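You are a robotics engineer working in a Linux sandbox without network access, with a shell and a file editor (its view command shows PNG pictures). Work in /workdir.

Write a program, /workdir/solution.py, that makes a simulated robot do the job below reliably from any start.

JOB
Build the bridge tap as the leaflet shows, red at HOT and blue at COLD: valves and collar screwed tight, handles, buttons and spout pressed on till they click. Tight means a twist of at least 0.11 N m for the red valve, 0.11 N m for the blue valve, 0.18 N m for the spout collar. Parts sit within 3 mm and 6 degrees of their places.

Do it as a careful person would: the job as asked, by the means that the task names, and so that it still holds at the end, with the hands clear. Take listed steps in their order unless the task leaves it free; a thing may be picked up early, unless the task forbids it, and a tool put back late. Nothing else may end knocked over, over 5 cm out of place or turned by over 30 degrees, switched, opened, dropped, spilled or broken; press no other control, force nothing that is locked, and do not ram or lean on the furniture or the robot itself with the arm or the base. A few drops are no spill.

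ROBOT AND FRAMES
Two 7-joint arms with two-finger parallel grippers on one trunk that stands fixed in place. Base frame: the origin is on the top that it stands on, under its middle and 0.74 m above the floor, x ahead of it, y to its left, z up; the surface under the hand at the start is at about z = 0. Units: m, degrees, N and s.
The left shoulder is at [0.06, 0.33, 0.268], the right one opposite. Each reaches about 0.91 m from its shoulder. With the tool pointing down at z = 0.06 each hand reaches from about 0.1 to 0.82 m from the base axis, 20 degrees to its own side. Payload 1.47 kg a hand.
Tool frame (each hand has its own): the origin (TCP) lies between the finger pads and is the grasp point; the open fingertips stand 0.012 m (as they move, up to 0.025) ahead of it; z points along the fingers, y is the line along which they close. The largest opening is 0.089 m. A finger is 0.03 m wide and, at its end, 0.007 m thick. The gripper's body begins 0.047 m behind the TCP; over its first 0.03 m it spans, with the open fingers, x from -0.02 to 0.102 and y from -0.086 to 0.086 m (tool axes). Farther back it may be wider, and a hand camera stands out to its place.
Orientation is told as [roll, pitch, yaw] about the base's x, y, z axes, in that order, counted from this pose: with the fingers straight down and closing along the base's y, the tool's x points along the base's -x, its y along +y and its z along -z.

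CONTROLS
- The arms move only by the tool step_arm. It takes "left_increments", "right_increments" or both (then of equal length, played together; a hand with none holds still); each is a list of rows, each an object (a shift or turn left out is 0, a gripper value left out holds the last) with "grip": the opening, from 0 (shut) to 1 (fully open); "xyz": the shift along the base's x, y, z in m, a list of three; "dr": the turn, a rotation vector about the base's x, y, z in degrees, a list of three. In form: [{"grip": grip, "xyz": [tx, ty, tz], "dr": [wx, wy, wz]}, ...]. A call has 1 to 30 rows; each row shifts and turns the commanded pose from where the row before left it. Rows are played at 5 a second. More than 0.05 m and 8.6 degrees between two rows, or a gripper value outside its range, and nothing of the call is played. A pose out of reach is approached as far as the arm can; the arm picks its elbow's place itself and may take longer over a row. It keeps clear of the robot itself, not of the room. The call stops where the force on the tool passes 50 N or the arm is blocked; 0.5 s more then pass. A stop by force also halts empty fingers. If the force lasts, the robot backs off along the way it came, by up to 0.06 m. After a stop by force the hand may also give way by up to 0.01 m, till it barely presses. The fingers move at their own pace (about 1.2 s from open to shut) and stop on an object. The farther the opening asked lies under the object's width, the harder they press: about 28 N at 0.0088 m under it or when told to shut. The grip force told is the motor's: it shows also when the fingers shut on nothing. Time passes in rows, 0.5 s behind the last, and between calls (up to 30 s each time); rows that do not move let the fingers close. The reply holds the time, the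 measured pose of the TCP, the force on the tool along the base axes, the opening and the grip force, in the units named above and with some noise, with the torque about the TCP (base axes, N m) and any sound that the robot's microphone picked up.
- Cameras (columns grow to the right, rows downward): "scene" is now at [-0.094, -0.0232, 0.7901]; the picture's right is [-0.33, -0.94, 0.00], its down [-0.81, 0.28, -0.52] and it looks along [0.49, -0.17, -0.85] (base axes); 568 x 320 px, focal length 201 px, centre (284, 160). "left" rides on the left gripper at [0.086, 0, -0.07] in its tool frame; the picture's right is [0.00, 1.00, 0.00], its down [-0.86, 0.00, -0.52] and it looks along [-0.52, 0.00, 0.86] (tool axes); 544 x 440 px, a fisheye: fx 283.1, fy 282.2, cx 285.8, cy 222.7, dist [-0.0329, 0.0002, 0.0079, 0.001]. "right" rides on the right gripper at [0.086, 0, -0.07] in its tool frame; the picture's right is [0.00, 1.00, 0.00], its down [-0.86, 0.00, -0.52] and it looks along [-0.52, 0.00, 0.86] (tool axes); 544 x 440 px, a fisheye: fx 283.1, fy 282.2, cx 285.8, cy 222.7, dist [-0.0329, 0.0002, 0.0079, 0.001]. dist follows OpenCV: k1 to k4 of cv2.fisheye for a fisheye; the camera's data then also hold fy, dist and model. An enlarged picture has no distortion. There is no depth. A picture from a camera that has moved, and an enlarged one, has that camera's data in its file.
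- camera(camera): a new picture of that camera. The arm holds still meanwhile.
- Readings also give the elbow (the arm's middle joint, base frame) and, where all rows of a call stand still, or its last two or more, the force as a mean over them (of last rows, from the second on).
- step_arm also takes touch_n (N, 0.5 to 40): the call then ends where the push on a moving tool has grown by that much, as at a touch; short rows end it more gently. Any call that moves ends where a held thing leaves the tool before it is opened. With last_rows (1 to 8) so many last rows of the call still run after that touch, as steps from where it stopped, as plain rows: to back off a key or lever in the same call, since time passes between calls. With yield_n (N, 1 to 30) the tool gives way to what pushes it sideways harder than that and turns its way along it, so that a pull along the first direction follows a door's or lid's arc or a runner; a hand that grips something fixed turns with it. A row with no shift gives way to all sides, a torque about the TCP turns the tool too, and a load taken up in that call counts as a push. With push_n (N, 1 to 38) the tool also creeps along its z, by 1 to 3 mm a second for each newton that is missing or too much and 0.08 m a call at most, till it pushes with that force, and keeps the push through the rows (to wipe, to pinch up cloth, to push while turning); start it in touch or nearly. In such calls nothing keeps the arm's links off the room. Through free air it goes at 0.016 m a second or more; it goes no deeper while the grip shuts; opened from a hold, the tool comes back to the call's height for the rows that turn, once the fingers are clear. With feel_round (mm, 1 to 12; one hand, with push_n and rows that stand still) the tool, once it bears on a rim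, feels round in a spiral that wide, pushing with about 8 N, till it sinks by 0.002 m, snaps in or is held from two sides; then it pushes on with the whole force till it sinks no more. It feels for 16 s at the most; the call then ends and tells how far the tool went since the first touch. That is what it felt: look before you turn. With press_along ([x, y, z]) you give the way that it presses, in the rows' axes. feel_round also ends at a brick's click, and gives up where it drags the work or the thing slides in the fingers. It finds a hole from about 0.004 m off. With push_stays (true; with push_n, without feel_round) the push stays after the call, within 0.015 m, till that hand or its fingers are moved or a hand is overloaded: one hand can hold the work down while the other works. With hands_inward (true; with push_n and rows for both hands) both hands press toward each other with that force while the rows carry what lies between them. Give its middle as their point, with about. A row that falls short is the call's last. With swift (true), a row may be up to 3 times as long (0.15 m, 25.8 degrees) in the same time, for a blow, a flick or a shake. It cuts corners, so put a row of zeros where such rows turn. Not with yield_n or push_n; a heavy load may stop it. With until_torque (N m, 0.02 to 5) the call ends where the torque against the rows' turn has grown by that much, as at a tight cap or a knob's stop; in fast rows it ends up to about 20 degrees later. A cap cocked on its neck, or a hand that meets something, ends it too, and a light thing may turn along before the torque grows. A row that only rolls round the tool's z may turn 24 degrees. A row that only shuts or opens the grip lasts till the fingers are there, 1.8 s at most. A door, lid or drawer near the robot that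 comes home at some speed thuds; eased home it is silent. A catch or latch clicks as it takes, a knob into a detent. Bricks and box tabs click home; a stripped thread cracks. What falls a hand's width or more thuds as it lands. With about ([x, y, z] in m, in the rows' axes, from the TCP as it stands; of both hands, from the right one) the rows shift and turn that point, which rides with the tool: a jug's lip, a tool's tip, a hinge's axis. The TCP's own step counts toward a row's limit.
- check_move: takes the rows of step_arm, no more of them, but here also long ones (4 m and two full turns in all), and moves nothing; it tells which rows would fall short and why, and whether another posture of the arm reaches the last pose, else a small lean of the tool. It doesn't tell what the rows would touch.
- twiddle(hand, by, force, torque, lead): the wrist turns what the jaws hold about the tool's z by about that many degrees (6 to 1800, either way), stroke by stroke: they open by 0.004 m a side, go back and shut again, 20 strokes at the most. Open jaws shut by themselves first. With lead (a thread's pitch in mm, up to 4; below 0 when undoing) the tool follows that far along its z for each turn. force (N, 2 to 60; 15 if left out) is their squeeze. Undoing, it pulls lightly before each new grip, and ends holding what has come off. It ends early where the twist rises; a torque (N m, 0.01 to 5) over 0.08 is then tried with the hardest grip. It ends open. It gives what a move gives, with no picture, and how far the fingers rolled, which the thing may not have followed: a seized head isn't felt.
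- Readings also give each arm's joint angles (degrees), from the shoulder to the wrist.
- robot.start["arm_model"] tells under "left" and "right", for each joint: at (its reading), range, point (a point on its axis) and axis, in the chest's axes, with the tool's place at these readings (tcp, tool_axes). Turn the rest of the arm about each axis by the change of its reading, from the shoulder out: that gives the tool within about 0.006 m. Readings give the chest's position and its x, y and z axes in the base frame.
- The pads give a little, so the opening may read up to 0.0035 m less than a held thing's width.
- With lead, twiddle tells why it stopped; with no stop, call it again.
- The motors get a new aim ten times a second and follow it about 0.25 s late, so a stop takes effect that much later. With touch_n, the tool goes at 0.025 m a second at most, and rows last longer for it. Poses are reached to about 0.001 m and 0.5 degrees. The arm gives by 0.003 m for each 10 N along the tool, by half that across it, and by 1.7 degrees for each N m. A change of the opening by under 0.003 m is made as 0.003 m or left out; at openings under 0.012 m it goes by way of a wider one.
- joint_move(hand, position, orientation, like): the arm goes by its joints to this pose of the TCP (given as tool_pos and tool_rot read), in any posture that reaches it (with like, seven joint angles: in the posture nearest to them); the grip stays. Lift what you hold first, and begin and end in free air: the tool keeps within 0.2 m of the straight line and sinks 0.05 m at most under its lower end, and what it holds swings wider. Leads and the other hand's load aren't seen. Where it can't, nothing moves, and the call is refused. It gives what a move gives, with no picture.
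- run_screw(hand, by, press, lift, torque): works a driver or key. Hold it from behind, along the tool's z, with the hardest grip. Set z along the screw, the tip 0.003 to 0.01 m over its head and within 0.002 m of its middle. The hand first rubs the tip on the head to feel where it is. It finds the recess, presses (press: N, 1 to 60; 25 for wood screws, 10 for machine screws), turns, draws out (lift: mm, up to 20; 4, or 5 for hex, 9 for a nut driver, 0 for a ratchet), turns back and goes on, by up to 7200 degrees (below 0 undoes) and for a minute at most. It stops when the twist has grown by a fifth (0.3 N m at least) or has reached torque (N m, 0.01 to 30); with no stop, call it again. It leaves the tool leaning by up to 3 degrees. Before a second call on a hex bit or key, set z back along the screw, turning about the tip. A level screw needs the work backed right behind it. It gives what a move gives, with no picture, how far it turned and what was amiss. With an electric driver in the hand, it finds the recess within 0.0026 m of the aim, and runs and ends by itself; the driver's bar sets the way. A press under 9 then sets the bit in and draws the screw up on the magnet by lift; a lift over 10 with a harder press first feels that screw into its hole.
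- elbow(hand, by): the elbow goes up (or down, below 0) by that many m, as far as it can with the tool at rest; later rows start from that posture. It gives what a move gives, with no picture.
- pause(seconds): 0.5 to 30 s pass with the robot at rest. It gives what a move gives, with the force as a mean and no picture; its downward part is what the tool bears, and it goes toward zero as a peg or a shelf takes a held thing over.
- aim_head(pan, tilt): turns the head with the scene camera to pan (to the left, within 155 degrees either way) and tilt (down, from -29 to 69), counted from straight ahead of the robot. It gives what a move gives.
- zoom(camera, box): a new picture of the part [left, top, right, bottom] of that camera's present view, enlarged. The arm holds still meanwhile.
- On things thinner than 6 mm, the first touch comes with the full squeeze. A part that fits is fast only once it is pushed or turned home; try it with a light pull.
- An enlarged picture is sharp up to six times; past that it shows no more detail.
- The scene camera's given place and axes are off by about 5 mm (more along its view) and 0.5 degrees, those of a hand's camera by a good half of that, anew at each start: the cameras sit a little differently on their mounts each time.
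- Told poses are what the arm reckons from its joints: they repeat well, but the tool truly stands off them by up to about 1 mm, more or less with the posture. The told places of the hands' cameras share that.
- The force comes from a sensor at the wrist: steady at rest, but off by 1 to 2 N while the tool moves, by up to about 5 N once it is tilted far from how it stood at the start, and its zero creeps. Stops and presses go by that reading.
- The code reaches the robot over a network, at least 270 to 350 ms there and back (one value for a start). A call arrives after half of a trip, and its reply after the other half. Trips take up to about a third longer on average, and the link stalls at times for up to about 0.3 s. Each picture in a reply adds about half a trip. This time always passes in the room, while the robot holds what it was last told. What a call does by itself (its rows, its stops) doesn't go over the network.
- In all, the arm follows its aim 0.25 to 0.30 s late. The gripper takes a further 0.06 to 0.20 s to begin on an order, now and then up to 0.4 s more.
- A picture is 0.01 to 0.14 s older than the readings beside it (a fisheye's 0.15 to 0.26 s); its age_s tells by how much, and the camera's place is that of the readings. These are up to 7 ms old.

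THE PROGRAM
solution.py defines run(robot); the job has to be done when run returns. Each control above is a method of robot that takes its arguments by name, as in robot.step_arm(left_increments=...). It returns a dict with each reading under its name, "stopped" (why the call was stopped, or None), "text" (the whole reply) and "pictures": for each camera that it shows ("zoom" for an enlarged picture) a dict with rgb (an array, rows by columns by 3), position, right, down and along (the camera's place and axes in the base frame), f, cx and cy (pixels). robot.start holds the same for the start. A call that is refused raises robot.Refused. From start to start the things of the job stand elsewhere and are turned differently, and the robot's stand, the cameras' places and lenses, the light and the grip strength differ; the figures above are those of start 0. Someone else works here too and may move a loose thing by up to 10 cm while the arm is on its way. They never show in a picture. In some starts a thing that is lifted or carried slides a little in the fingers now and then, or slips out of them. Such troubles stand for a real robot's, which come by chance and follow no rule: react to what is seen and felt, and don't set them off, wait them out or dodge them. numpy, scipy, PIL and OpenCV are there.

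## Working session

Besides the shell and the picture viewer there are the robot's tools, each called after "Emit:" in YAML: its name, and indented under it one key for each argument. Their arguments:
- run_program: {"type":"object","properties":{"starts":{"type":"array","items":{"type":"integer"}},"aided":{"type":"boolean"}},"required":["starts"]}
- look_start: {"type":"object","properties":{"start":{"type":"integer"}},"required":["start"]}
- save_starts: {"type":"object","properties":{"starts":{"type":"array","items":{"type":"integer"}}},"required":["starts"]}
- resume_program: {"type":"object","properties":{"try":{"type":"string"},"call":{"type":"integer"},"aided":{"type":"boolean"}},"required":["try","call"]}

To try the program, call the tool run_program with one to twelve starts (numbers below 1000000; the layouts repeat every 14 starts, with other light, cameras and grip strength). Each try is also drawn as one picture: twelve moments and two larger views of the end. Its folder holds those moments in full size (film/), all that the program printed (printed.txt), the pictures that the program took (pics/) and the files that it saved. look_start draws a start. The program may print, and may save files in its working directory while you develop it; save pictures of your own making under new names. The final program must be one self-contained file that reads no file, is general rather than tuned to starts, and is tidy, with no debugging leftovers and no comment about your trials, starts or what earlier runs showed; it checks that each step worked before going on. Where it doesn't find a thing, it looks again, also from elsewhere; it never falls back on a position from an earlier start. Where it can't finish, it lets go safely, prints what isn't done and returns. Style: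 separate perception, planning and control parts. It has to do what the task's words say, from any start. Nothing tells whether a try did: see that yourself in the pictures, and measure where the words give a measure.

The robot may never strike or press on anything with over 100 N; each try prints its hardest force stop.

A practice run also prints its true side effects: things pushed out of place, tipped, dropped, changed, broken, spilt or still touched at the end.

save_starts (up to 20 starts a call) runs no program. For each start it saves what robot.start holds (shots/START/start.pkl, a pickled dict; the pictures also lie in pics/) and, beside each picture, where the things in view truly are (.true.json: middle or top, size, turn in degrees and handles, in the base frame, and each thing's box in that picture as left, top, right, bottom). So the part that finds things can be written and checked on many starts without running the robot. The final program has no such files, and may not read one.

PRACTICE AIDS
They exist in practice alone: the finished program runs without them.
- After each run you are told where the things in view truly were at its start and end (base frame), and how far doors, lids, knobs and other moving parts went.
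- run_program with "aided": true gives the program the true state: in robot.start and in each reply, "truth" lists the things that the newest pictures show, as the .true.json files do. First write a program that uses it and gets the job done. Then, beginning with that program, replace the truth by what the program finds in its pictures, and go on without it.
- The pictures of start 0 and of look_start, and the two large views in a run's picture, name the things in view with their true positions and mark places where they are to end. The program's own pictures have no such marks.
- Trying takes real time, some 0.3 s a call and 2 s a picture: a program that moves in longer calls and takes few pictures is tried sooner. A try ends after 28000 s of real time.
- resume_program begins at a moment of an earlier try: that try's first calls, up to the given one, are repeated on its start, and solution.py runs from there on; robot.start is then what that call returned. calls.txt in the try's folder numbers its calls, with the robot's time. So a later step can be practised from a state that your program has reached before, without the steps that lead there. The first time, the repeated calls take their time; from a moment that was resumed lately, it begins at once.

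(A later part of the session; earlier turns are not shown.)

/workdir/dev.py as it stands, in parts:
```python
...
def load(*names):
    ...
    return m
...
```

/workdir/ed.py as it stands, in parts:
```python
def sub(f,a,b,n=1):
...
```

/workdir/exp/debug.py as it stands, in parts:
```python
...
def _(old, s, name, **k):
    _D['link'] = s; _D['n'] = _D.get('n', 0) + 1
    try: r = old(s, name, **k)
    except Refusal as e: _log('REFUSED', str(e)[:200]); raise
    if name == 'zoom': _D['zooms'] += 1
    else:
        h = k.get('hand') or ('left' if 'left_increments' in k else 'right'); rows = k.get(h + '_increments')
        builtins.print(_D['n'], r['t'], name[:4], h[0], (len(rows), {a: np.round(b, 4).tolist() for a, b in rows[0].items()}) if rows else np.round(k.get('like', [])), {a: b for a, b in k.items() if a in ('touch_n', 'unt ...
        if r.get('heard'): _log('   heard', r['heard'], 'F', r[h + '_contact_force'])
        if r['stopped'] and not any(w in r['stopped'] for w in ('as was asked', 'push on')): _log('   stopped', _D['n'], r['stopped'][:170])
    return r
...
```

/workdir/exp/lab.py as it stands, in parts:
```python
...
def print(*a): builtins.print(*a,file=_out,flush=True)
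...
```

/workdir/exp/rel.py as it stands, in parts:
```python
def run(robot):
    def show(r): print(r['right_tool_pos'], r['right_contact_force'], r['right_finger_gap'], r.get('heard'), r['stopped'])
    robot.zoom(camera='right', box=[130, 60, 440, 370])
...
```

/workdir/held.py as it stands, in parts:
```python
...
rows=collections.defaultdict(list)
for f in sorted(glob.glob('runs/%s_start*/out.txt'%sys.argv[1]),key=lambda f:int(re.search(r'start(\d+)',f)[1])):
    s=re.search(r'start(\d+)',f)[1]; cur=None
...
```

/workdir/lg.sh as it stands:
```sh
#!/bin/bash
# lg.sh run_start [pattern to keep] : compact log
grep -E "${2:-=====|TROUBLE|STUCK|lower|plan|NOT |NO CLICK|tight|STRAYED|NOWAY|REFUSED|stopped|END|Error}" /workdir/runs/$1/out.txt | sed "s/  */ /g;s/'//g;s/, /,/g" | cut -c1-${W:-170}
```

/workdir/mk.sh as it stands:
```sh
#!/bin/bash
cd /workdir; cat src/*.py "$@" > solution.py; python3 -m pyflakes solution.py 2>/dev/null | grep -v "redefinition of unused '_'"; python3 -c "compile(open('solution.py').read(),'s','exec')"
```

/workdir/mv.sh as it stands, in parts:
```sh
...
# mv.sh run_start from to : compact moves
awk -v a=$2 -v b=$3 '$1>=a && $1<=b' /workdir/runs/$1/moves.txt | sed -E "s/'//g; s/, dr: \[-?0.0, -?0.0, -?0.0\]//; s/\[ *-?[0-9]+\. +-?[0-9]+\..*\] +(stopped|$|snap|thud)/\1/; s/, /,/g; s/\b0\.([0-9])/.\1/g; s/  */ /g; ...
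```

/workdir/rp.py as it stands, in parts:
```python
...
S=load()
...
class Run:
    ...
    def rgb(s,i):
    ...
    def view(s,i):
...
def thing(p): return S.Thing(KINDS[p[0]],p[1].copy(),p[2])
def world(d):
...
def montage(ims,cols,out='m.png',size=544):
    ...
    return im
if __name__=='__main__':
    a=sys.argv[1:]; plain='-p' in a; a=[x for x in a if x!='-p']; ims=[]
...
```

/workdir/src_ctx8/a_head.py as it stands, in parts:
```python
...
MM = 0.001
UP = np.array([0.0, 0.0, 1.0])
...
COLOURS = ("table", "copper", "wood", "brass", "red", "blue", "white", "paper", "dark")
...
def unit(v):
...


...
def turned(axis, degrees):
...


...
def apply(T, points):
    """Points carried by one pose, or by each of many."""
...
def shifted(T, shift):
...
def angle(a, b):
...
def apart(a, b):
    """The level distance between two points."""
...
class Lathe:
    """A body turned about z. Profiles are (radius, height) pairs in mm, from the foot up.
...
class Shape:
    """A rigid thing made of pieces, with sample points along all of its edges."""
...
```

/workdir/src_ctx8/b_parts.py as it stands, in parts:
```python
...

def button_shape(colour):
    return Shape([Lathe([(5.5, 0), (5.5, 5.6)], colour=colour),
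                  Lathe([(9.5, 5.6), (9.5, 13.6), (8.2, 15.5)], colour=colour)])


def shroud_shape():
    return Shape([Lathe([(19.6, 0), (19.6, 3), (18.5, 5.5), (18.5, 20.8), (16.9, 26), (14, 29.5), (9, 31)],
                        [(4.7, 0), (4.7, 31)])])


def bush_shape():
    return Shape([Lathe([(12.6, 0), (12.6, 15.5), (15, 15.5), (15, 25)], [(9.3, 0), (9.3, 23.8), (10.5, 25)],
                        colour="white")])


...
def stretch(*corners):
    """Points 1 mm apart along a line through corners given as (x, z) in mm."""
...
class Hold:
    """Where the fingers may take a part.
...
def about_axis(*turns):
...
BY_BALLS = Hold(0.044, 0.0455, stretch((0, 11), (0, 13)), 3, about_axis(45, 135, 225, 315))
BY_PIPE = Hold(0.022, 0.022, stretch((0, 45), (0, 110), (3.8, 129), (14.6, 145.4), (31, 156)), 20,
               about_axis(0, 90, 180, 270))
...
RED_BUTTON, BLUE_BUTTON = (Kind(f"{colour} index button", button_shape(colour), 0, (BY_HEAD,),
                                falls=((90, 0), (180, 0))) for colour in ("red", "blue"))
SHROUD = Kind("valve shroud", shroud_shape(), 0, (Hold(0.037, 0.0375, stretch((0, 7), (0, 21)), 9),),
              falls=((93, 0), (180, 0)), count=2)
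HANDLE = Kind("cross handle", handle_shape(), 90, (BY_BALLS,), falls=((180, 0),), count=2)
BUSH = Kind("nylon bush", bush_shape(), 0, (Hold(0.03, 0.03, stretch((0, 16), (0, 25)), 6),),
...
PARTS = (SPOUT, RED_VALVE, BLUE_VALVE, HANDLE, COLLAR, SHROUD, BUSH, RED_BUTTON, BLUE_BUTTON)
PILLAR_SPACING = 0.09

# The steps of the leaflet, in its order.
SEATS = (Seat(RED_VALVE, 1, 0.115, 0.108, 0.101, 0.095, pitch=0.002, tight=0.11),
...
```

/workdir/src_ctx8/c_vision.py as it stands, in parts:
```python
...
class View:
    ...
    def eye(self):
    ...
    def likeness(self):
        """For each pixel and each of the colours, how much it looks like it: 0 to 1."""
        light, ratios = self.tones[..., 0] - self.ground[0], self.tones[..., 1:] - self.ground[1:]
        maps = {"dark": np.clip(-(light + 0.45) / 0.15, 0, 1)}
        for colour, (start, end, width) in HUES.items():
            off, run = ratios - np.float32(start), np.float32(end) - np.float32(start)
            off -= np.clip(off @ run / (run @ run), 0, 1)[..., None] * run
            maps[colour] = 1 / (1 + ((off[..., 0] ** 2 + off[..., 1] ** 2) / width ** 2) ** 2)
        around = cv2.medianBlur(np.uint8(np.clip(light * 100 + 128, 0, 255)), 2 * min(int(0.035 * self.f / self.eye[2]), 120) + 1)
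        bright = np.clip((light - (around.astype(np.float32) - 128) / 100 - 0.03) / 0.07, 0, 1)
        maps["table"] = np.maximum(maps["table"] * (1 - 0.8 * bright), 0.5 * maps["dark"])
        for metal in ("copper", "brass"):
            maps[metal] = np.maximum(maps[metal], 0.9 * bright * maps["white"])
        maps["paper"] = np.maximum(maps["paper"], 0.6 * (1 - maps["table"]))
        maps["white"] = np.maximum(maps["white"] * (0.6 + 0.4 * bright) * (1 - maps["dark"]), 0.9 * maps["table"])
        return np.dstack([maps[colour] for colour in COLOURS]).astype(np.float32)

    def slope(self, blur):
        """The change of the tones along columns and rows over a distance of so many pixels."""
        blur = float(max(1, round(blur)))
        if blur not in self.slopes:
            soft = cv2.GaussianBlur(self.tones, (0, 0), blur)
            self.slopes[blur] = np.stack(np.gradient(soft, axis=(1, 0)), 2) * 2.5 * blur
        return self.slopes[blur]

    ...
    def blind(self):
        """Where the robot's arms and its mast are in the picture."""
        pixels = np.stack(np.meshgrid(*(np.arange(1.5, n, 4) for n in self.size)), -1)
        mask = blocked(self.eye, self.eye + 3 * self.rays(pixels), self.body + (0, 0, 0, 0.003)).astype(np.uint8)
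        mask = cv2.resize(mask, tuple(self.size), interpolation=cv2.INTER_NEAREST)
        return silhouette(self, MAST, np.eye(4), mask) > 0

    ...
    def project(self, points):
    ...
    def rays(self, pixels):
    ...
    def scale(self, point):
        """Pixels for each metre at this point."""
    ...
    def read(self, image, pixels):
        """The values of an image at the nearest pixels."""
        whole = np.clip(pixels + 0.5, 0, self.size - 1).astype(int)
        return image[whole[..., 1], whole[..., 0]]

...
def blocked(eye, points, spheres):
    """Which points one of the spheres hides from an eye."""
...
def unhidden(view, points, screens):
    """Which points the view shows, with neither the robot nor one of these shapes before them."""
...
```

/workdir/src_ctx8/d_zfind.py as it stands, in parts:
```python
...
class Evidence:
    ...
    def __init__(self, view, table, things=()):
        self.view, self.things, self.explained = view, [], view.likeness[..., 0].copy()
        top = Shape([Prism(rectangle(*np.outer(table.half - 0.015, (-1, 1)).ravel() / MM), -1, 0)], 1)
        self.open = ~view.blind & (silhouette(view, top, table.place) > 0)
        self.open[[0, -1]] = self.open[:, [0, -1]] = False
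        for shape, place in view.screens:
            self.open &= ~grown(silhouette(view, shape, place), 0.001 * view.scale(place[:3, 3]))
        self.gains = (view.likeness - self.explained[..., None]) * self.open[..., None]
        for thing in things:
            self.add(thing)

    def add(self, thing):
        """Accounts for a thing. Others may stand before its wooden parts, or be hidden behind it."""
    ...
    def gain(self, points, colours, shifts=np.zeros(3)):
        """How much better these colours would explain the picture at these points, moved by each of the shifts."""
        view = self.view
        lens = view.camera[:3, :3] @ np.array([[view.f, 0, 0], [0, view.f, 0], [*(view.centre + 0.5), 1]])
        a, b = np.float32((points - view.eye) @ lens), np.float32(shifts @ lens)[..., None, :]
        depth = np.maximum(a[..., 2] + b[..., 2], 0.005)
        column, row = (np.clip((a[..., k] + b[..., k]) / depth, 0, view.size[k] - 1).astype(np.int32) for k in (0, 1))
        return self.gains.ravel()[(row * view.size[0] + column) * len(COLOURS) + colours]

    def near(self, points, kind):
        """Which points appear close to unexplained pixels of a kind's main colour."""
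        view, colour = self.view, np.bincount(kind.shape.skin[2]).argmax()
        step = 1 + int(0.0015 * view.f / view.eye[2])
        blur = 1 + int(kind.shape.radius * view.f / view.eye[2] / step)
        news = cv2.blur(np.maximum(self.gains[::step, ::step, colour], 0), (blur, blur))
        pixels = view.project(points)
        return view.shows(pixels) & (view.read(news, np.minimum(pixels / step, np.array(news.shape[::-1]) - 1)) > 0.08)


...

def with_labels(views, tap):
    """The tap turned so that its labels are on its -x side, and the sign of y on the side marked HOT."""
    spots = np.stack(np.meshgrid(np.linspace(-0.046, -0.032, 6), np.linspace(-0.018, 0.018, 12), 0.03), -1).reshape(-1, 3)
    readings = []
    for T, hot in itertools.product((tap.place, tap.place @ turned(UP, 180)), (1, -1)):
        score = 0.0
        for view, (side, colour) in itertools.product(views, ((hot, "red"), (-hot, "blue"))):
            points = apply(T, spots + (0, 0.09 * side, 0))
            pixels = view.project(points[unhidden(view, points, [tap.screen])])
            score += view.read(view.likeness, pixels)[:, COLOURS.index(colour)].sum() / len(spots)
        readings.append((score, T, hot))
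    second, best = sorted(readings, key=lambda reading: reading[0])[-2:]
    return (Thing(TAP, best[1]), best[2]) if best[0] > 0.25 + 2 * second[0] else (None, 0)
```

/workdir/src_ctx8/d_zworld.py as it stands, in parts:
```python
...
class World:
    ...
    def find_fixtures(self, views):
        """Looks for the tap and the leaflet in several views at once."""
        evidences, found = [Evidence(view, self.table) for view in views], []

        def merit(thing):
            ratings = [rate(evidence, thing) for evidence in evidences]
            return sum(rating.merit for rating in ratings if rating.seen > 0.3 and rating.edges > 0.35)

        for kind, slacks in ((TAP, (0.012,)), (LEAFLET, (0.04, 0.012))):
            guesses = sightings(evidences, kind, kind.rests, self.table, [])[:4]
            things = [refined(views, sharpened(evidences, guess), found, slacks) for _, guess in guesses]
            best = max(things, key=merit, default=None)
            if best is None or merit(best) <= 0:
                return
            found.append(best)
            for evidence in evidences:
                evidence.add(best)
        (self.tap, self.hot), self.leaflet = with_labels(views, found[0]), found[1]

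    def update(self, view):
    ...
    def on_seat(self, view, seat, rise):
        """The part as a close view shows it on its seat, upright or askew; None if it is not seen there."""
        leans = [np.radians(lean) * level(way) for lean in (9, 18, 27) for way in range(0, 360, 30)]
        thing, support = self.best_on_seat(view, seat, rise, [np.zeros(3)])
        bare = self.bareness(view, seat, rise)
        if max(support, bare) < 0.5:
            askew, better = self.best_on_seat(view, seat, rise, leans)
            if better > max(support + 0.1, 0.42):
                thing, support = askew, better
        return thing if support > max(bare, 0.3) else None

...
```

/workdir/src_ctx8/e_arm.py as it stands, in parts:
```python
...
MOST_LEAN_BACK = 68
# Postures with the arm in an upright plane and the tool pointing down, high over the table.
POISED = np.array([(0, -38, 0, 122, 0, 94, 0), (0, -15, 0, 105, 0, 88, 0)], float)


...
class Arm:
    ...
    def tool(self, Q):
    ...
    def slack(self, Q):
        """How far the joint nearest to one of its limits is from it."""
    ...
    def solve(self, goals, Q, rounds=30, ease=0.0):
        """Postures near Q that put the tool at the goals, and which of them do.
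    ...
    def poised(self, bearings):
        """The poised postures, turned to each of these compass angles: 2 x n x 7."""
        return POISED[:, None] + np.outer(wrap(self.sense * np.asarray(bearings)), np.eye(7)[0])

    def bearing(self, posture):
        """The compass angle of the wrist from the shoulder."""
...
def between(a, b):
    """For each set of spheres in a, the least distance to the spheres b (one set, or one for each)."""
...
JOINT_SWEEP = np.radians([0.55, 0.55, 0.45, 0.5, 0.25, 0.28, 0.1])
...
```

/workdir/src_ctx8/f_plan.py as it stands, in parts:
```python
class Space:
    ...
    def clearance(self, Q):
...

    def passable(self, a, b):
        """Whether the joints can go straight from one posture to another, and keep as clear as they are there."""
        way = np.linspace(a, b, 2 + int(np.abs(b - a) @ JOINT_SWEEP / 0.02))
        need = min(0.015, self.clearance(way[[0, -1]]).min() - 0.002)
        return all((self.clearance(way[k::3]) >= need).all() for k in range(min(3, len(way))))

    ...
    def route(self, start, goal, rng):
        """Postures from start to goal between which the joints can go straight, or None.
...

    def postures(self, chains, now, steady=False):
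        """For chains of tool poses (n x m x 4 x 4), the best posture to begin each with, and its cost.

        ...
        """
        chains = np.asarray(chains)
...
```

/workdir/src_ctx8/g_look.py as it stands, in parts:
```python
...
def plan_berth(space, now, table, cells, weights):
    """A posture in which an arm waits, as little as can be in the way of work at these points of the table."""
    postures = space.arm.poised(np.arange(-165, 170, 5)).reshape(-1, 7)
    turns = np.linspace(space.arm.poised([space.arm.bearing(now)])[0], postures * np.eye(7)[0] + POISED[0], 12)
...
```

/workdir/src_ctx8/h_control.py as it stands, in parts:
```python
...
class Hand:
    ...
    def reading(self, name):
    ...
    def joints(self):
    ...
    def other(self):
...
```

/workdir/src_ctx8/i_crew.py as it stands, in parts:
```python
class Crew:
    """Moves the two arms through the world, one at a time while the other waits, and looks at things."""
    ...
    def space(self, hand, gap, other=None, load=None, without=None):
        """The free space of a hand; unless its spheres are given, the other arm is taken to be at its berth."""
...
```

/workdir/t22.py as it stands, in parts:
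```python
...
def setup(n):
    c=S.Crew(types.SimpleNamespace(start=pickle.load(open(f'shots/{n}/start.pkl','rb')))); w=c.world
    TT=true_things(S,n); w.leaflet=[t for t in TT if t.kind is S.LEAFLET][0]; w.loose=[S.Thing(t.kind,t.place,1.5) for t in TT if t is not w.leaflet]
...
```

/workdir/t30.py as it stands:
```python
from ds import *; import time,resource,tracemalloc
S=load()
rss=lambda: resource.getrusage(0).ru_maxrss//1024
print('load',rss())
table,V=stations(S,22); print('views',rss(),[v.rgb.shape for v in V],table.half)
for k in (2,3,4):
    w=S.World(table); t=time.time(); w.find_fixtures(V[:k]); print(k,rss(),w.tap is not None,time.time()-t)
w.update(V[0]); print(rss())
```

```bash
cd /workdir && export OMP_NUM_THREADS=1 OPENBLAS_NUM_THREADS=1 && cat > t31.py <<'E'
"""replay of routes that were not found"""
from rp import *; import types,time
np.set_printoptions(precision=3,suppress=True,linewidth=220)
def cases(run='026'):
    for f in sorted(glob.glob('runs/%s_start*/out.txt'%run)):
        n=int(re.search(r'start(\d+)',f)[1]); done=set()
        for l in open(f):
            if 'NOWAY' in l and l[7:80] not in done:
                done.add(l[7:80]); t=float(l.split()[0]); a,b,c=[np.array(x.split(),float) for x in re.findall(r'\[(.*?)\]',l)]
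                r=Run(f.split('/')[1]); e=[e for e in r.events if 'world' in e and e['t']<=t][-1]
                crew=S.Crew(types.SimpleNamespace(start=pickle.load(open(f'shots/{n}/start.pkl','rb')))); crew.world=world(e['world'])
                last={}
                for m in open(f.replace('out.txt','moves.txt')):
                    p=m.split()
                    if float(p[1])>t: break
                    k=re.search(r'\] (\S+) (\S+) \[([^\]]*)\][^\]]*$',m); last[p[3]]=(float(k[1]),np.array(k[3].split(),float))
                for h in crew.hands:
                    g,q=last[h.side[0]]; h.link.readings[h.side+'_joint angles']=list(q); h.link.readings[h.side+'_finger_gap']=g
                h=min(crew.hands,key=lambda h:np.abs(h.joints-a).max())
                yield n,t,crew,h,b,c
if __name__=='__main__':
  for n,t,crew,h,b,c in cases():
    sp=crew.space(h,h.gap,h.other.spheres); t0=time.time(); way=sp.route(h.joints,b,np.random.default_rng(1))
    print(n,t,h.side,h.joints,b,'other',h.other.joints,sp.clearance(np.array([h.joints,b])),c,'NOWAY' if way is None else (len(way),round(sum(np.abs(y-x)@S.JOINT_SWEEP for x,y in zip(way,way[1:])),1)),'%.0fs'%(time.time()-t0),flush=True)
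    if len(sys.argv)>1:
      J=np.linspace(h.joints[0],b[0],14); Q=S.POISED[:,None]+np.outer(J,np.eye(7)[0]); print('    ',(sp.clearance(Q.reshape(-1,7)).reshape(2,-1)*1000).astype(int).tolist())
E
python3 t31.py v 2>&1 | sed 's/  */ /g; s/\. / /g'
```

```text
11 1692.4 right [ 12 -47 4 137 8 105 15.] [-115 -15 0 105 0 88 0.] other [-35 -15 -0 105 0 88 0.] [0.03 0.03] [0.014 0.03 ] (2, np.float64(2.0)) 0s
 [[30, 30, 30, 30, 30, 30, 30, 30, 30, 30, 30, 30, 30, 30], [30, 30, 30, 30, 30, 30, 30, 30, 30, 30, 30, 30, 30, 30]]
3 863.6 right [ -4 -21 -1 144 -0 57 -11.] [130 -37 23 153 -3 88 146.] other [ 10 -38 0 122 0 94 -0.] [0.007 0.03 ] [0.011 0.03 ] NOWAY 13s
 [[30, 30, 30, 30, 30, 30, 30, 30, 30, 30, 25, -34, 1, 9], [30, 30, 30, 30, 30, 30, 30, 30, 30, 30, 16, -41, -48, -22]]
3 1959.5 right [ -14 18 4 89 16 98 -147.] [147 -37 11 147 -23 82 116.] other [ 10 -38 0 122 0 94 -0.] [0.03 0.03] [0.03 0.03] NOWAY 16s
 [[30, 30, 30, 30, 30, 30, 30, 30, 30, 30, -36, 1, 21, 30], [30, 30, 30, 30, 30, 30, 30, 30, 30, 22, -44, -32, -1, 21]]
3 2113.8 left [ 44 -20 12 141 151 -68 -67.] [139 -33 11 145 -25 76 111.] other [-79 -15 -1 105 -0 88 0.] [0.03 0.03] [0.03 0.03] NOWAY 14s
 [[30, 30, 30, 30, 30, 30, 30, 30, 5, -36, -12, 2, 13, 30], [30, 30, 30, 30, 30, 30, 30, 28, 0, -44, -64, -33, -15, 0]]
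3 2182.4 right [ -1 10 -3 113 -36 60 106.] [140 -11 12 105 -28 95 106.] other [ 10 -38 0 122 0 94 -0.] [0.03 0.03] [0.001 0.03 ] NOWAY 11s
 [[30, 30, 30, 30, 30, 30, 30, 30, 30, 30, -24, -5, 8, 30], [30, 30, 30, 30, 30, 30, 30, 30, 30, 24, -30, -57, -25, 0]]
3 2236.8 right [ -4 19 4 100 -36 66 107.] [143 13 3 74 -20 118 140.] other [ 10 -38 0 122 0 94 -0.] [0.03 0.022] [0.001 0.021] NOWAY 12s
 [[30, 30, 30, 30, 30, 30, 30, 30, 30, 30, -33, 1, 13, 30], [30, 30, 30, 30, 30, 30, 30, 30, 30, 21, -40, -44, -15, 6]]
3 2291.6 right [ -4 16 4 105 -36 64 107.] [140 -11 12 105 -28 95 106.] other [ 10 -38 0 122 0 94 -0.] [0.03 0.03] [0.004 0.03 ] NOWAY 12s
 [[30, 30, 30, 30, 30, 30, 30, 30, 30, 30, -20, -7, 7, 30], [30, 30, 30, 30, 30, 30, 30, 30, 30, 26, -26, -60, -26, 0]]
4 100.4 right [ 78 17 10 124 -30 36 -92.] [ 42 9 3 132 -10 51 -24.] other [-48 -15 -1 105 -0 88 0.] [0.014 0.03 ] [0.018 0.03 ] (5, np.float64(2.6)) 1s
 [[30, 30, 30, 30, 30, 30, 30, 30, 30, 30, 30, 30, 30, 30], [30, 30, 30, 30, 30, 30, 30, 30, 30, 30, 30, 30, 30, 30]]
5 504.0 left [-42 -15 -2 105 -0 88 0.] [ 91 20 0 118 -0 43 -49.] other [-68 -15 -2 105 -0 88 0.] [0.03 0.012] [0.03 0.011] (4, np.float64(2.7)) 1s
 [[30, 30, 30, 30, 30, 30, 30, 30, 30, 30, 30, 30, 30, 30], [30, 30, 30, 30, 30, 30, 30, 30, 30, 30, 30, 30, 30, 30]]
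6 282.3 right [-61 -15 1 105 0 88 -0.] [ 74 27 30 114 -59 52 121.] other [-53 -15 -2 105 -0 88 0.] [0.03 0.009] [0.03 0.011] NOWAY 9s
 [[30, 30, 30, 30, 30, 30, 30, 30, 30, 30, 30, 30, 30, 30], [30, 30, 30, 30, 30, 30, 30, 30, 30, 30, 30, 30, 30, 30]]
6 354.0 right [ 74 24 31 115 -56 54 119.] [-60 -15 0 105 0 88 0.] other [-53 -15 -2 105 -0 88 0.] [0.005 0.03 ] [0.002 0.03 ] (4, np.float64(3.7)) 2s
 [[30, 30, 30, 30, 30, 30, 30, 30, 30, 30, 30, 30, 30, 30], [30, 30, 30, 30, 30, 30, 30, 30, 30, 30, 30, 30, 30, 30]]
6 417.6 left [144 3 -13 156 -17 81 156.] [ 83 -3 -3 134 -43 38 -93.] other [-59 -15 -1 105 -0 88 0.] [0.021 0.03 ] [0.017 0.027] NOWAY 11s
 [[30, 30, 21, 9, 2, 1, -19, -39, -18, 9, 30, 30, 30, 30], [9, 0, -1, -22, -33, -43, -71, -52, -24, 3, 21, 30, 30, 30]]
7 1808.0 right [ 74 -45 -11 137 160 -81 -112.] [-110 -15 0 105 0 88 0.] other [-34 -15 -0 105 -0 88 0.] [0.03 0.03] [0.025 0.03 ] (2, np.float64(4.1)) 0s
 [[30, 30, 30, 30, 30, 30, 30, 30, 30, 30, 30, 30, 30, 30], [30, 30, 30, 30, 30, 30, 30, 30, 30, 30, 30, 30, 30, 30]]
```

```bash
cd /workdir && W=190 ./lg.sh 026_start7 . | tail -14; W=190 ./lg.sh 026_start11 . | tail -8; W=200 ./lg.sh 026_start7 "TROUBLE"; W=200 ./lg.sh 026_start11 "TROUBLE"
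```

```text
1773.9 held 128 [-0.9 1.8 -0.2][-0.7 0.1 -0.2] 0.94
1773.9 align 128 [4.0 2.2] -> [231.8 -248.0] yaw -0.02 rise 0.5 share 0.70
1776.2 held 129 [0.6 0.0 -1.2][-0.0 0.2 -0.1] 0.98
1776.2 align 129 [0.1 -0.1] -> [231.9 -248.1] yaw -0.04 rise 0.6 share 0.66
1789.6 lower r steps 5 foot [231.5 -248.0 118.2] off [0.5 -0.1 1.7] F [-0.2 1.2 7.2]
1800.0 heard snap F [-0.1,-2.6,27.5]
1801.4 pressed [209.1 -250.1 278.1] [ 5.6 -3.2 0.7]
1808.0 align 130 [-0.2 -0.2] -> [231.8 -248.3] yaw -0.08 rise 0.9 share 0.71
1808.0 on_seat 130 [0.0 0.1 -0.0][0.0 0.1 1.6] 0.72 0.14
1808.0 NOWAY [ 74. -45. -11. 137. 160. -81. -112.] [-110. -15. 0. 105. 0. 88. 0.] 32.9s [0.0245 0.03 ]
1808.0 NOWAY [ 74. -45. -11. 137. 160. -81. -112.] [-110. -15. 0. 105. 0. 88. 0.] 33.9s [0.0245 0.03 ]
1808.0 NOWAY [ 74. -45. -11. 137. 160. -81. -112.] [-110. -15. 0. 105. 0. 88. 0.] 29.5s [0.0245 0.03 ]
1808.0 NOWAY [ 74. -45. -11. 137. 160. -81. -112.] [-110. -15. 0. 105. 0. 88. 0.] 32.8s [0.0245 0.03 ]
1808.0 END troubles 3
1687.9 pressed [214.4 -250.3 276.9] [ 0.3 -0.3 0.5]
1692.4 align 121 [-0.4 0.4] -> [227.4 -248.5] yaw -0.11 rise -0.3 share 0.63
1692.4 on_seat 121 [0.0 -0.1 -0.6][-0.0 0.1 11.0] 0.67 0.15
1692.4 NOWAY [ 12. -47. 4. 137. 8. 105. 15.] [-115. -15. 0. 105. 0. 88. 0.] 20.2s [0.0142 0.03 ]
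1692.4 NOWAY [ 12. -47. 4. 137. 8. 105. 15.] [-115. -15. 0. 105. 0. 88. 0.] 17.1s [0.0142 0.03 ]
1692.4 NOWAY [ 12. -47. 4. 137. 8. 105. 15.] [-115. -15. 0. 105. 0. 88. 0.] 21.7s [0.0142 0.03 ]
1692.4 NOWAY [ 12. -47. 4. 137. 8. 105. 15.] [-115. -15. 0. 105. 0. 88. 0.] 21.3s [0.0142 0.03 ]
1692.4 END troubles 2
 650.6 TROUBLE the valve shroud at HOT did not go in [install,bring,insert] call 384
1093.3 TROUBLE the cross handle did not come between the fingers as it should [install,bring,pick] call 640
1329.0 TROUBLE the blue index button cannot be set down as it is held [install,bring,insert,carry] call 788
 355.9 TROUBLE the blue valve at COLD is not on its seat [install,bring,insert,check] call 203
 731.6 TROUBLE the valve shroud cannot be set down as it is held [install,bring,insert,carry] call 423
```

```bash
cd /workdir && export OMP_NUM_THREADS=1 OPENBLAS_NUM_THREADS=1 && python3 - <<'E' 2>&1 | tail -14
from t22 import *
import itertools
c,f=setup(3); h=c.hands[1]; sp=c.space(h,0.05); print(h.arm.low,h.arm.high)
res=[]
for j2,j4,j6 in itertools.product(range(-60,-10,8),range(110,166,8),range(30,125,10)):
    Q=np.array([[j1,j2,0,j4,0,j6,0] for j1 in range(70,140,5)],float)
    if h.arm.slack(Q).min()<6: continue
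    cl=sp.clearance(Q).min(); T=h.arm.tool(Q)[0]
    res.append((round(cl,3),round(T[2,3],2),round(S.apart(T[:3,3],h.arm.shoulder),2),j2,j4,j6,round(S.angle(T[:3,2],-S.UP))))
for r in sorted(res,reverse=True)[:12]: print([float(x) for x in r])
E
```

```text
[-175.  -68. -175.   -3. -175.  -95. -175.] [175. 118. 175. 181. 175. 178. 175.]
[0.03, 0.86, 0.21, -60.0, 110.0, 30.0, 100.0]
[0.03, 0.82, 0.23, -60.0, 110.0, 40.0, 90.0]
[0.03, 0.64, 0.22, -60.0, 110.0, 80.0, 50.0]
[0.03, 0.6, 0.2, -60.0, 110.0, 90.0, 40.0]
[0.03, 0.56, 0.17, -60.0, 110.0, 100.0, 30.0]
[0.03, 0.54, 0.22, -60.0, 118.0, 90.0, 32.0]
[0.03, 0.54, 0.21, -52.0, 110.0, 100.0, 22.0]
[0.03, 0.53, 0.14, -60.0, 110.0, 110.0, 20.0]
[0.03, 0.51, 0.18, -52.0, 110.0, 110.0, 12.0]
[0.03, 0.51, 0.18, -60.0, 118.0, 100.0, 22.0]
[0.03, 0.51, 0.1, -60.0, 110.0, 120.0, 10.0]
[0.03, 0.49, 0.14, -52.0, 110.0, 120.0, 2.0]
```

```bash
cd /workdir && awk '$1>1200' runs/026_start2/out.txt | grep -vE "align|on_seat" | sed "s/  */ /g;s/'//g;s/, /,/g;s/| missing.*//" | cut -c1-130 | head -42
```

```text
1211.9 view 91 0.5s blue button 1.83 
1211.9 again [0.9 2.8 0.0][0.0 0.0 0.0]
1220.4 stopped 696 stopped in row 5 (right hand): the held thing left the tool; the commanded pose is now the measured one
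1220.4 TROUBLE the blue index button slipped out of the fingers [install,bring,pick,glide,move,play,checked] call 696
1244.0 view 93 0.4s valve block 1.79,blue button 1.69 
1247.4 view 94 0.5s valve block 1.79,blue button 1.73 
1247.4 plan [282.2 -22.6 7.8] right direct cost 1.8 gap 31.0 lean 0/0 3.6s
1257.6 view 95 0.5s blue button 0.42 
1257.6 again [0.7 -1.4 0.0][0.0 0.0 0.0]
1266.0 held 96 [-4.8 0.1 2.4][-0.0 -10.5 -0.0] 0.40
1266.0 picked gap 0.02 28.3
1270.2 REFUSED joint_move was refused: it found no way there; nothing moved
1272.6 REFUSED joint_move was refused: it found no way there; nothing moved
1281.7 held 97 [5.4 -0.0 -0.1][0.0 -6.7 -0.0] 0.28
1283.6 held 98 [9.2 0.0 2.5][-0.0 7.1 0.0] 0.43
1285.4 held 99 [7.0 0.2 6.9][-0.1 2.8 0.1] 0.41
1287.3 held 100 [12.2 0.0 0.9][-0.0 10.7 0.0] 0.39
1291.2 lower r steps 0 foot [230.6 -339.1 166.9] off [-0.1 0.2 -1.6] F [ 0.4 -0.2 0.2]
1292.7 heard thud F [0.7,-0.1,1.0]
1295.8 TROUBLE the blue index button at COLD is not on its seat [install,bring,insert,check] call 747
1309.6 view 103 0.5s spout collar 1.81,nylon bush 1.68,blue button 1.65 
1315.0 view 104 0.5s spout collar 1.78,blue button 1.64 
1315.0 plan [352.9 -230.7 7.8] left RELAY cost 0.8 gap 31.0 lean 0/0 26.1s
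1367.2 view 105 0.8s blue button 1.63 
1367.2 again [-2.1 1.5 0.0][0.0 0.0 0.0]
1376.2 held 106 [0.1 0.2 0.9][-0.1 0.0 0.0] 0.63
1376.2 picked gap 0.0204 28.2
1379.7 held 107 [0.0 -0.0 -0.1][-0.0 -0.4 0.0] 0.66
1396.4 view 108 0.5s blue button 1.70 
1396.4 plan [373.8 -118.9 7.8] right direct cost 2.2 gap 31.0 lean 0/0 28.6s
1445.3 view 109 0.6s blue button 1.53 
1445.3 again [2.1 2.5 0.0][0.0 0.0 0.0]
1454.2 held 110 [-3.2 0.1 0.1][0.0 0.4 -0.0] 0.36
1454.2 picked gap 0.0196 27.8
1458.2 REFUSED joint_move was refused: it found no way there; nothing moved
1460.2 REFUSED joint_move was refused: it found no way there; nothing moved
1470.7 held 111 [9.7 0.2 -6.2][0.0 2.9 0.0] 0.44
1472.8 held 112 [1.5 -0.1 -1.4][-0.0 -0.6 -0.0] 0.49
1490.3 STUCK r steps 9 foot [231.2 -339.1 175.2] off [0.2 -0.2 6.7] F [-0.8 -0.9 7.4]
1493.1 held 113 [0.6 0.0 -0.4][0.0 0.2 0.0] 0.48
1510.3 STUCK r steps 9 foot [230.8 -339.2 175.5] off [0.2 0.1 7.0] F [-0.3 1. 7.6]
1513.1 held 114 [0.1 -0.1 -0.4][0.0 0.1 -0.0] 0.50
```

```bash
cd /workdir && export OMP_NUM_THREADS=1 OPENBLAS_NUM_THREADS=1 && python3 - <<'E'
from rp import *
r=Run('026_start2'); ims=[]
for i in (94,95,96,105,106,109,110,112):
    v=r.view(i); ev=[e for e in r.events if e['view']==i][0]
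    if ev['kind']=='held': p=thing(ev['thing']).middle
    else: p=[thing(t) for t in ev['world']['loose'] if 'blue index' in t[0]][0].middle
    c=v.project(p).astype(int); h=int(0.028*v.scale(p)); im=cv2.copyMakeBorder(v.rgb[...,::-1],300,300,300,300,0)[c[1]-h+300:c[1]+h+300,c[0]-h+300:c[0]+h+300]
    im=cv2.resize(im,(300,300)); cv2.putText(im,str(i),(5,20),0,0.7,(0,255,255),2); ims.append(im)
montage(ims,4,size=300)
E
```

```text
(no output)
```

View /workdir/m.png

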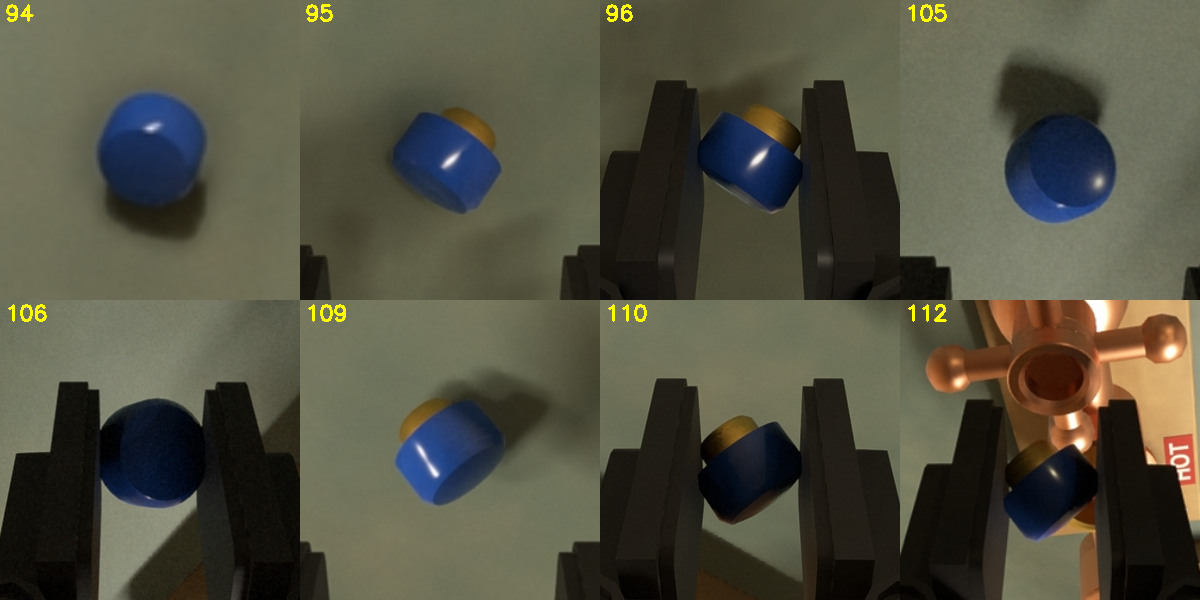

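```bash
cd /workdir && cat > p1.py <<'E'
from ed import *
# ---- parts
f='src/b_parts.py'
between(f,'def button_shape','def shroud_shape','''def button_shape(colour):
    return Shape([Lathe([(5.5, 0), (5.5, 5.6)], colour="brass"),
                  Lathe([(9.2, 5.6), (9.2, 13.6), (7.95, 15.5)], colour=colour)])


''') if False else None
sub(f,'''Lathe([(5.5, 0), (5.5, 5.6)], colour=colour),
                  Lathe([(9.5, 5.6), (9.5, 13.6), (8.2, 15.5)], colour=colour)''','''Lathe([(5.5, 0), (5.5, 5.6)], colour="brass"),
                  Lathe([(9.2, 5.6), (9.2, 13.6), (7.95, 15.5)], colour=colour)''')
sub(f,'(15, 15.5), (15, 25)]','(14.7, 15.5), (14.7, 25)]')
sub(f,'falls=((90, 0), (180, 0))) for colour','falls=((55, 0), (90, 0), (180, 0))) for colour')
sub(f,'BY_PIPE = Hold','BY_TIPS = Hold(0.0597, 0.0597, stretch((0, 11), (0, 13)), 3, about_axis(0, 90, 180, 270))\nBY_PIPE = Hold')
sub(f,'(BY_BALLS,), falls','(BY_BALLS, BY_TIPS), falls')
# ---- vision: less memory
f='src/c_vision.py'
sub(f,'return np.dstack([maps[colour] for colour in COLOURS]).astype(np.float32)','return np.dstack([maps[colour].astype(np.float16) for colour in COLOURS])')
sub(f,'self.slopes[blur] = np.stack(np.gradient(soft, axis=(1, 0)), 2) * 2.5 * blur','self.slopes[blur] = np.stack([np.float16(a * 2.5 * blur) for a in np.gradient(soft, axis=(1, 0))], 2)')
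sub(f,'''        return image[whole[..., 1], whole[..., 0]]''','''        values = image[whole[..., 1], whole[..., 0]]
        return np.float32(values) if image.dtype == np.float16 else values''')
sub(f,'''        pixels = np.stack(np.meshgrid(*(np.arange(1.5, n, 4) for n in self.size)), -1)
        mask = blocked(self.eye, self.eye + 3 * self.rays(pixels), self.body + (0, 0, 0, 0.003)).astype(np.uint8)
''','''        rays = self.rays(np.stack(np.meshgrid(*(np.arange(1.5, n, 4) for n in self.size)), -1))
        mask = np.uint8([blocked(self.eye, self.eye + 3 * row, self.body + (0, 0, 0, 0.003)) for row in rays])
''')
f='src/d_zfind.py'
sub(f,'''        self.gains = (view.likeness - self.explained[..., None]) * self.open[..., None]
''','''        self.gains = view.likeness - self.explained[..., None]
        self.gains[~self.open] = 0
''')
sub(f,'return self.gains.ravel()[(row * view.size[0] + column) * len(COLOURS) + colours]','return np.float32(self.gains.ravel()[(row * view.size[0] + column) * len(COLOURS) + colours])')
sub(f,'cv2.blur(np.maximum(self.gains[::step, ::step, colour], 0), (blur, blur))','cv2.blur(np.maximum(np.float32(self.gains[::step, ::step, colour]), 0), (blur, blur))')
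between(f,'def with_labels','ZZZ_END','') if False else None
s=open(f).read(); i=s.index('def with_labels')
open(f,'w').write(s[:i]+'''def labelled(views, tap):
    """The tap's pose with its labels on the -x side, and the sign of y at HOT; 0 if they cannot be read."""
    spots = np.array(list(itertools.product(np.linspace(-7, 7, 6), np.linspace(-18, 18, 12), [0]))) * MM
    readings = []
    for T, hot in itertools.product((tap.place, tap.place @ turned(UP, 180)), (1, -1)):
        score = 0.0
        for view, (side, colour) in itertools.product(views, ((hot, "red"), (-hot, "blue"))):
            points = apply(T, spots + LABEL * (1, side, 1))
            pixels = view.project(points[unhidden(view, points, [tap.screen])])
            score += view.read(view.likeness, pixels)[:, COLOURS.index(colour)].sum() / len(spots)
        readings.append((score, T, hot))
    second, best = sorted(readings, key=lambda reading: reading[0])[-2:]
    return best[1], best[2] * (best[0] > 0.25 + 2 * second[0])


''')
sub('src/b_parts.py','PILLAR_SPACING = 0.09\n','PILLAR_SPACING = 0.09\nLABEL = np.array([-0.039, PILLAR_SPACING, 0.03])\n')
f='src/d_zworld.py'
sub(f,'''        (self.tap, self.hot), self.leaflet = with_labels(views, found[0]), found[1]
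''','''        self.tap, self.leaflet = found
        self.read_labels(views)

    def read_labels(self, views):
        self.tap.place, self.hot = labelled(views, self.tap)
''')
sub(f,'return thing if support > max(bare, 0.3) else None','return thing if support > np.clip(bare, 0.3, 0.55) else None')
# ---- routes
f='src/e_arm.py'
sub(f,'''# Postures with the arm in an upright plane and the tool pointing down, high over the table.
POISED = np.array([(0, -38, 0, 122, 0, 94, 0), (0, -15, 0, 105, 0, 88, 0)], float)''','''# Postures with the arm in an upright plane and the tool pointing down, high over the table.
# The last one is tucked in so far that the arm can swing past the mast.
POISED = np.array([(0, -38, 0, 122, 0, 94, 0), (0, -15, 0, 105, 0, 88, 0), (0, -52, 0, 110, 0, 112, 0)], float)''')
sub(f,'compass angles: 2 x n x 7.','compass angles: 3 x n x 7.')
sub('src/g_look.py','space.arm.poised(np.arange(-165, 170, 5)).reshape(-1, 7)','space.arm.poised(np.arange(-165, 170, 5))[:2].reshape(-1, 7)')
f='src/f_plan.py'
s=open(f).read(); i=s.index('    def passable'); j=s.index('    def postures')
open(f,'w').write(s[:i]+'''    def narrowest(self, a, b, floor):
        """The least clearance on the joints' straight way between two postures, or one that is under a floor."""
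        way, least = np.linspace(a, b, 2 + int(np.abs(b - a) @ JOINT_SWEEP / 0.02)), np.inf
        for k in range(min(3, len(way))):
            if least >= floor:
                least = min(least, self.clearance(way[k::3]).min())
        return least

    def stepping_stones(self, start, goal):
        """Postures that are likely to help on a way: both ends lifted or drawn back, and poised ones between them."""
        ends, stones = np.array([start, goal]), []
        for end, T in zip(ends, self.arm.tool(ends)):
            inward = unit((self.arm.shoulder - T[:3, 3]) * (1, 1, 0))
            shifts = [UP * (height - T[2, 3]) for height in (0.15, 0.25, 0.35, 0.45) if height > T[2, 3]]
            shifts += [UP * 0.05, -0.05 * T[:3, 2], 0.1 * (UP - T[:3, 2]), 0.08 * (UP + inward)]
            postures, reached = self.arm.solve(np.array([shifted(T, shift) for shift in shifts]), [end] * len(shifts))
            stones += list(postures[reached])
        hubs = self.arm.poised(np.linspace(self.arm.bearing(start), self.arm.bearing(goal), 5))
        hubs[..., 6] = np.linspace(start[6], goal[6], 5)
        return np.vstack([*stones, *hubs, np.linspace(start, goal, 5)[1:-1]])

    def route(self, start, goal, rng):
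        """Postures from start to goal between which the joints can go straight, or None.

        The way is the shortest through a net of postures. Till the net holds one, it is widened at random
        and less clearance is asked for.
        """
        nodes, new, tested = np.array([start, goal]), self.stepping_stones(start, goal), {}
        for spread, wish in ((0.05, 15), (0.08, 15), (0.04, 8), (0.12, 8), (0.03, 2), (0.08, 2), (0.2, 2), (0.1, 2)):
            nodes = np.vstack([nodes, new[(self.arm.slack(new) > 3) & (self.clearance(new) > 0)]])
            way = self.shortest(nodes, wish * MM, tested)
            if way is not None:
                return way
            parents = np.r_[(0, 1) * 8, rng.integers(len(nodes), size=20)]
            new = nodes[parents] + rng.normal(0, spread, (len(parents), 7)) / JOINT_SWEEP
        return None

    def shortest(self, nodes, wish, tested):
        """The shortest way from the first node to the second, low links counting for more.

        It keeps as clear as is wished, or as its ends are. tested keeps the clearances of links between nodes.
        """
        low, rooms = 30 * np.maximum(0.16 - self.arm.tool(nodes)[:, 2, 3], 0), self.clearance(nodes)
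        lengths = 0.1 + cdist(nodes * JOINT_SWEEP, nodes * JOINT_SWEEP, "cityblock") * (1 + np.maximum.outer(low, low))
        tightest = np.minimum.outer(rooms, rooms)
        lengths[tightest < min(wish, *rooms[:2])] = np.inf
        need = np.minimum(wish, tightest - 0.002)
        for _ in range(120):
            for a, b in (link for link, room in tested.items() if room < need[link]):
                lengths[a, b] = lengths[b, a] = np.inf
            onward, way = dijkstra(lengths, indices=1, return_predecessors=True)[1], [0]
            if onward[0] < 0:
                break
            while way[-1] != 1:
                way.append(onward[way[-1]])
            for link in zip(way, way[1:]):
                if link not in tested:
                    tested[link] = self.narrowest(*nodes[list(link)], min(need[link], 0.002))
                if tested[link] < need[link]:
                    break
            else:
                return nodes[way]
        return None

'''+s[j:])
E
PYTHONPATH=/workdir python3 p1.py; cat ed.py; grep -n "def load" -A8 dev.py; export OMP_NUM_THREADS=1 OPENBLAS_NUM_THREADS=1; ./mk.sh; python3 t30.py; python3 t31.py 2>&1 | sed 's/  */ /g; s/\. / /g; s/other.*\] //'
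```

```text
def sub(f,a,b,n=1):
    f='/workdir/src/'+f; s=open(f).read(); assert s.count(a)>=1,(f,a); open(f,'w').write(s.replace(a,b) if n==0 else s.replace(a,b,n))
def between(f,a,b,new):
    f='/workdir/src/'+f; s=open(f).read(); i=s.index(a); j=s.index(b,i+1) if b else len(s); open(f,'w').write(s[:i]+new+s[j:])
2:def load(*names):
3-    g={'__name__':'sol'}; 
4-    import types; m=types.ModuleType('sol'); sys.modules['sol']=m
5-    for f in sorted(glob.glob('/workdir/src/*.py')):
6-        if not names or os.path.basename(f)[0] in names:
7-            exec(compile(open(f).read(),f,'exec'),m.__dict__)
8-    return m
9-def told(p):
10-    T=np.eye(4);R=np.column_stack([p['right'],p['down'],p['along']]);u,_,v=np.linalg.svd(R);T[:3,:3]=u@v;T[:3,3]=p['position'];return T
load 89
views 461 [(1059, 1057, 3), (1059, 1057, 3), (1059, 1057, 3), (1059, 1057, 3)] [0.42  0.665]
2 560 True 1.9710497856140137
3 752 True 2.218026876449585
4 906 True 2.629579544067383
906
11 1692.4 right [ 12 -47 4 137 8 105 15.] [-115 -15 0 105 0 88 0.] (2, np.float64(2.0)) 0s
3 863.6 right [ -4 -21 -1 144 -0 57 -11.] [130 -37 23 153 -3 88 146.] NOWAY 12s
3 1959.5 right [ -14 18 4 89 16 98 -147.] [147 -37 11 147 -23 82 116.] NOWAY 15s
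3 2113.8 left [ 44 -20 12 141 151 -68 -67.] [139 -33 11 145 -25 76 111.] NOWAY 15s
3 2182.4 right [ -1 10 -3 113 -36 60 106.] [140 -11 12 105 -28 95 106.] NOWAY 11s
3 2236.8 right [ -4 19 4 100 -36 66 107.] [143 13 3 74 -20 118 140.] NOWAY 12s
3 2291.6 right [ -4 16 4 105 -36 64 107.] [140 -11 12 105 -28 95 106.] NOWAY 12s
4 100.4 right [ 78 17 10 124 -30 36 -92.] [ 42 9 3 132 -10 51 -24.] (5, np.float64(2.6)) 1s
5 504.0 left [-42 -15 -2 105 -0 88 0.] [ 91 20 0 118 -0 43 -49.] (4, np.float64(2.7)) 1s
6 282.3 right [-61 -15 1 105 0 88 -0.] [ 74 27 30 114 -59 52 121.] NOWAY 11s
6 354.0 right [ 74 24 31 115 -56 54 119.] [-60 -15 0 105 0 88 0.] (4, np.float64(3.7)) 3s
6 417.6 left [144 3 -13 156 -17 81 156.] [ 83 -3 -3 134 -43 38 -93.] NOWAY 14s
7 1808.0 right [ 74 -45 -11 137 160 -81 -112.] [-110 -15 0 105 0 88 0.] (2, np.float64(4.1)) 0sTraceback (most recent call last):
  File "/workdir/p1.py", line 10, in <module>
    sub(f,'''Lathe([(5.5, 0), (5.5, 5.6)], colour=colour),
    ~~~^^^^^^^^^^^^^^^^^^^^^^^^^^^^^^^^^^^^^^^^^^^^^^^^^^^
                      Lathe([(9.5, 5.6), (9.5, 13.6), (8.2, 15.5)], colour=colour)''','''Lathe([(5.5, 0), (5.5, 5.6)], colour="brass"),
                      ^^^^^^^^^^^^^^^^^^^^^^^^^^^^^^^^^^^^^^^^^^^^^^^^^^^^^^^^^^^^^^^^^^^^^^^^^^^^^^^^^^^^^^^^^^^^^^^^^^^^^^^^^^^^^^^^^
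                      Lathe([(9.2, 5.6), (9.2, 13.6), (7.95, 15.5)], colour=colour)''')
                      ^^^^^^^^^^^^^^^^^^^^^^^^^^^^^^^^^^^^^^^^^^^^^^^^^^^^^^^^^^^^^^^^^
  File "/workdir/ed.py", line 2, in sub
    f='/workdir/src/'+f; s=open(f).read(); assert s.count(a)>=1,(f,a); open(f,'w').write(s.replace(a,b) if n==0 else s.replace(a,b,n))
                           ~~~~^^^
FileNotFoundError: [Errno 2] No such file or directory: '/workdir/src/src/b_parts.py'
```

```bash
cd /workdir && cat > ed.py <<'E'
import os
def path(f): return f if f.startswith('/') else '/workdir/'+f if '/' in f else '/workdir/src/'+f
def sub(f,a,b,n=1):
    f=path(f); s=open(f).read(); assert s.count(a)>=1,(f,a); open(f,'w').write(s.replace(a,b) if n==0 else s.replace(a,b,n))
def between(f,a,b,new):
    f=path(f); s=open(f).read(); i=s.index(a); j=s.index(b,i+1) if b else len(s); open(f,'w').write(s[:i]+new+s[j:])
E
PYTHONPATH=/workdir python3 p1.py; export OMP_NUM_THREADS=1 OPENBLAS_NUM_THREADS=1; ./mk.sh; python3 t30.py; python3 t31.py 2>&1 | sed 's/  */ /g; s/\. / /g; s/ \[.*\] / /'
```

```text
load 89
views 253 [(1059, 1057, 3), (1059, 1057, 3), (1059, 1057, 3), (1059, 1057, 3)] [0.42  0.665]
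2 428 True 3.793895721435547
3 506 True 4.021704196929932
4 583 True 5.0700085163116455
583
11 1692.4 right (2, np.float64(2.0)) 0s
3 863.6 right (3, np.float64(3.3)) 2s
3 1959.5 right (3, np.float64(3.8)) 2s
3 2113.8 left NOWAY 21s
3 2182.4 right (4, np.float64(3.3)) 2s
3 2236.8 right NOWAY 17s
3 2291.6 right (4, np.float64(3.4)) 2s
4 100.4 right (6, np.float64(2.8)) 2s
5 504.0 left (4, np.float64(2.3)) 0s
6 282.3 right (4, np.float64(3.5)) 2s
6 354.0 right (4, np.float64(3.6)) 3s
6 417.6 left (5, np.float64(3.8)) 1s
7 1808.0 right (2, np.float64(4.1)) 0s
```

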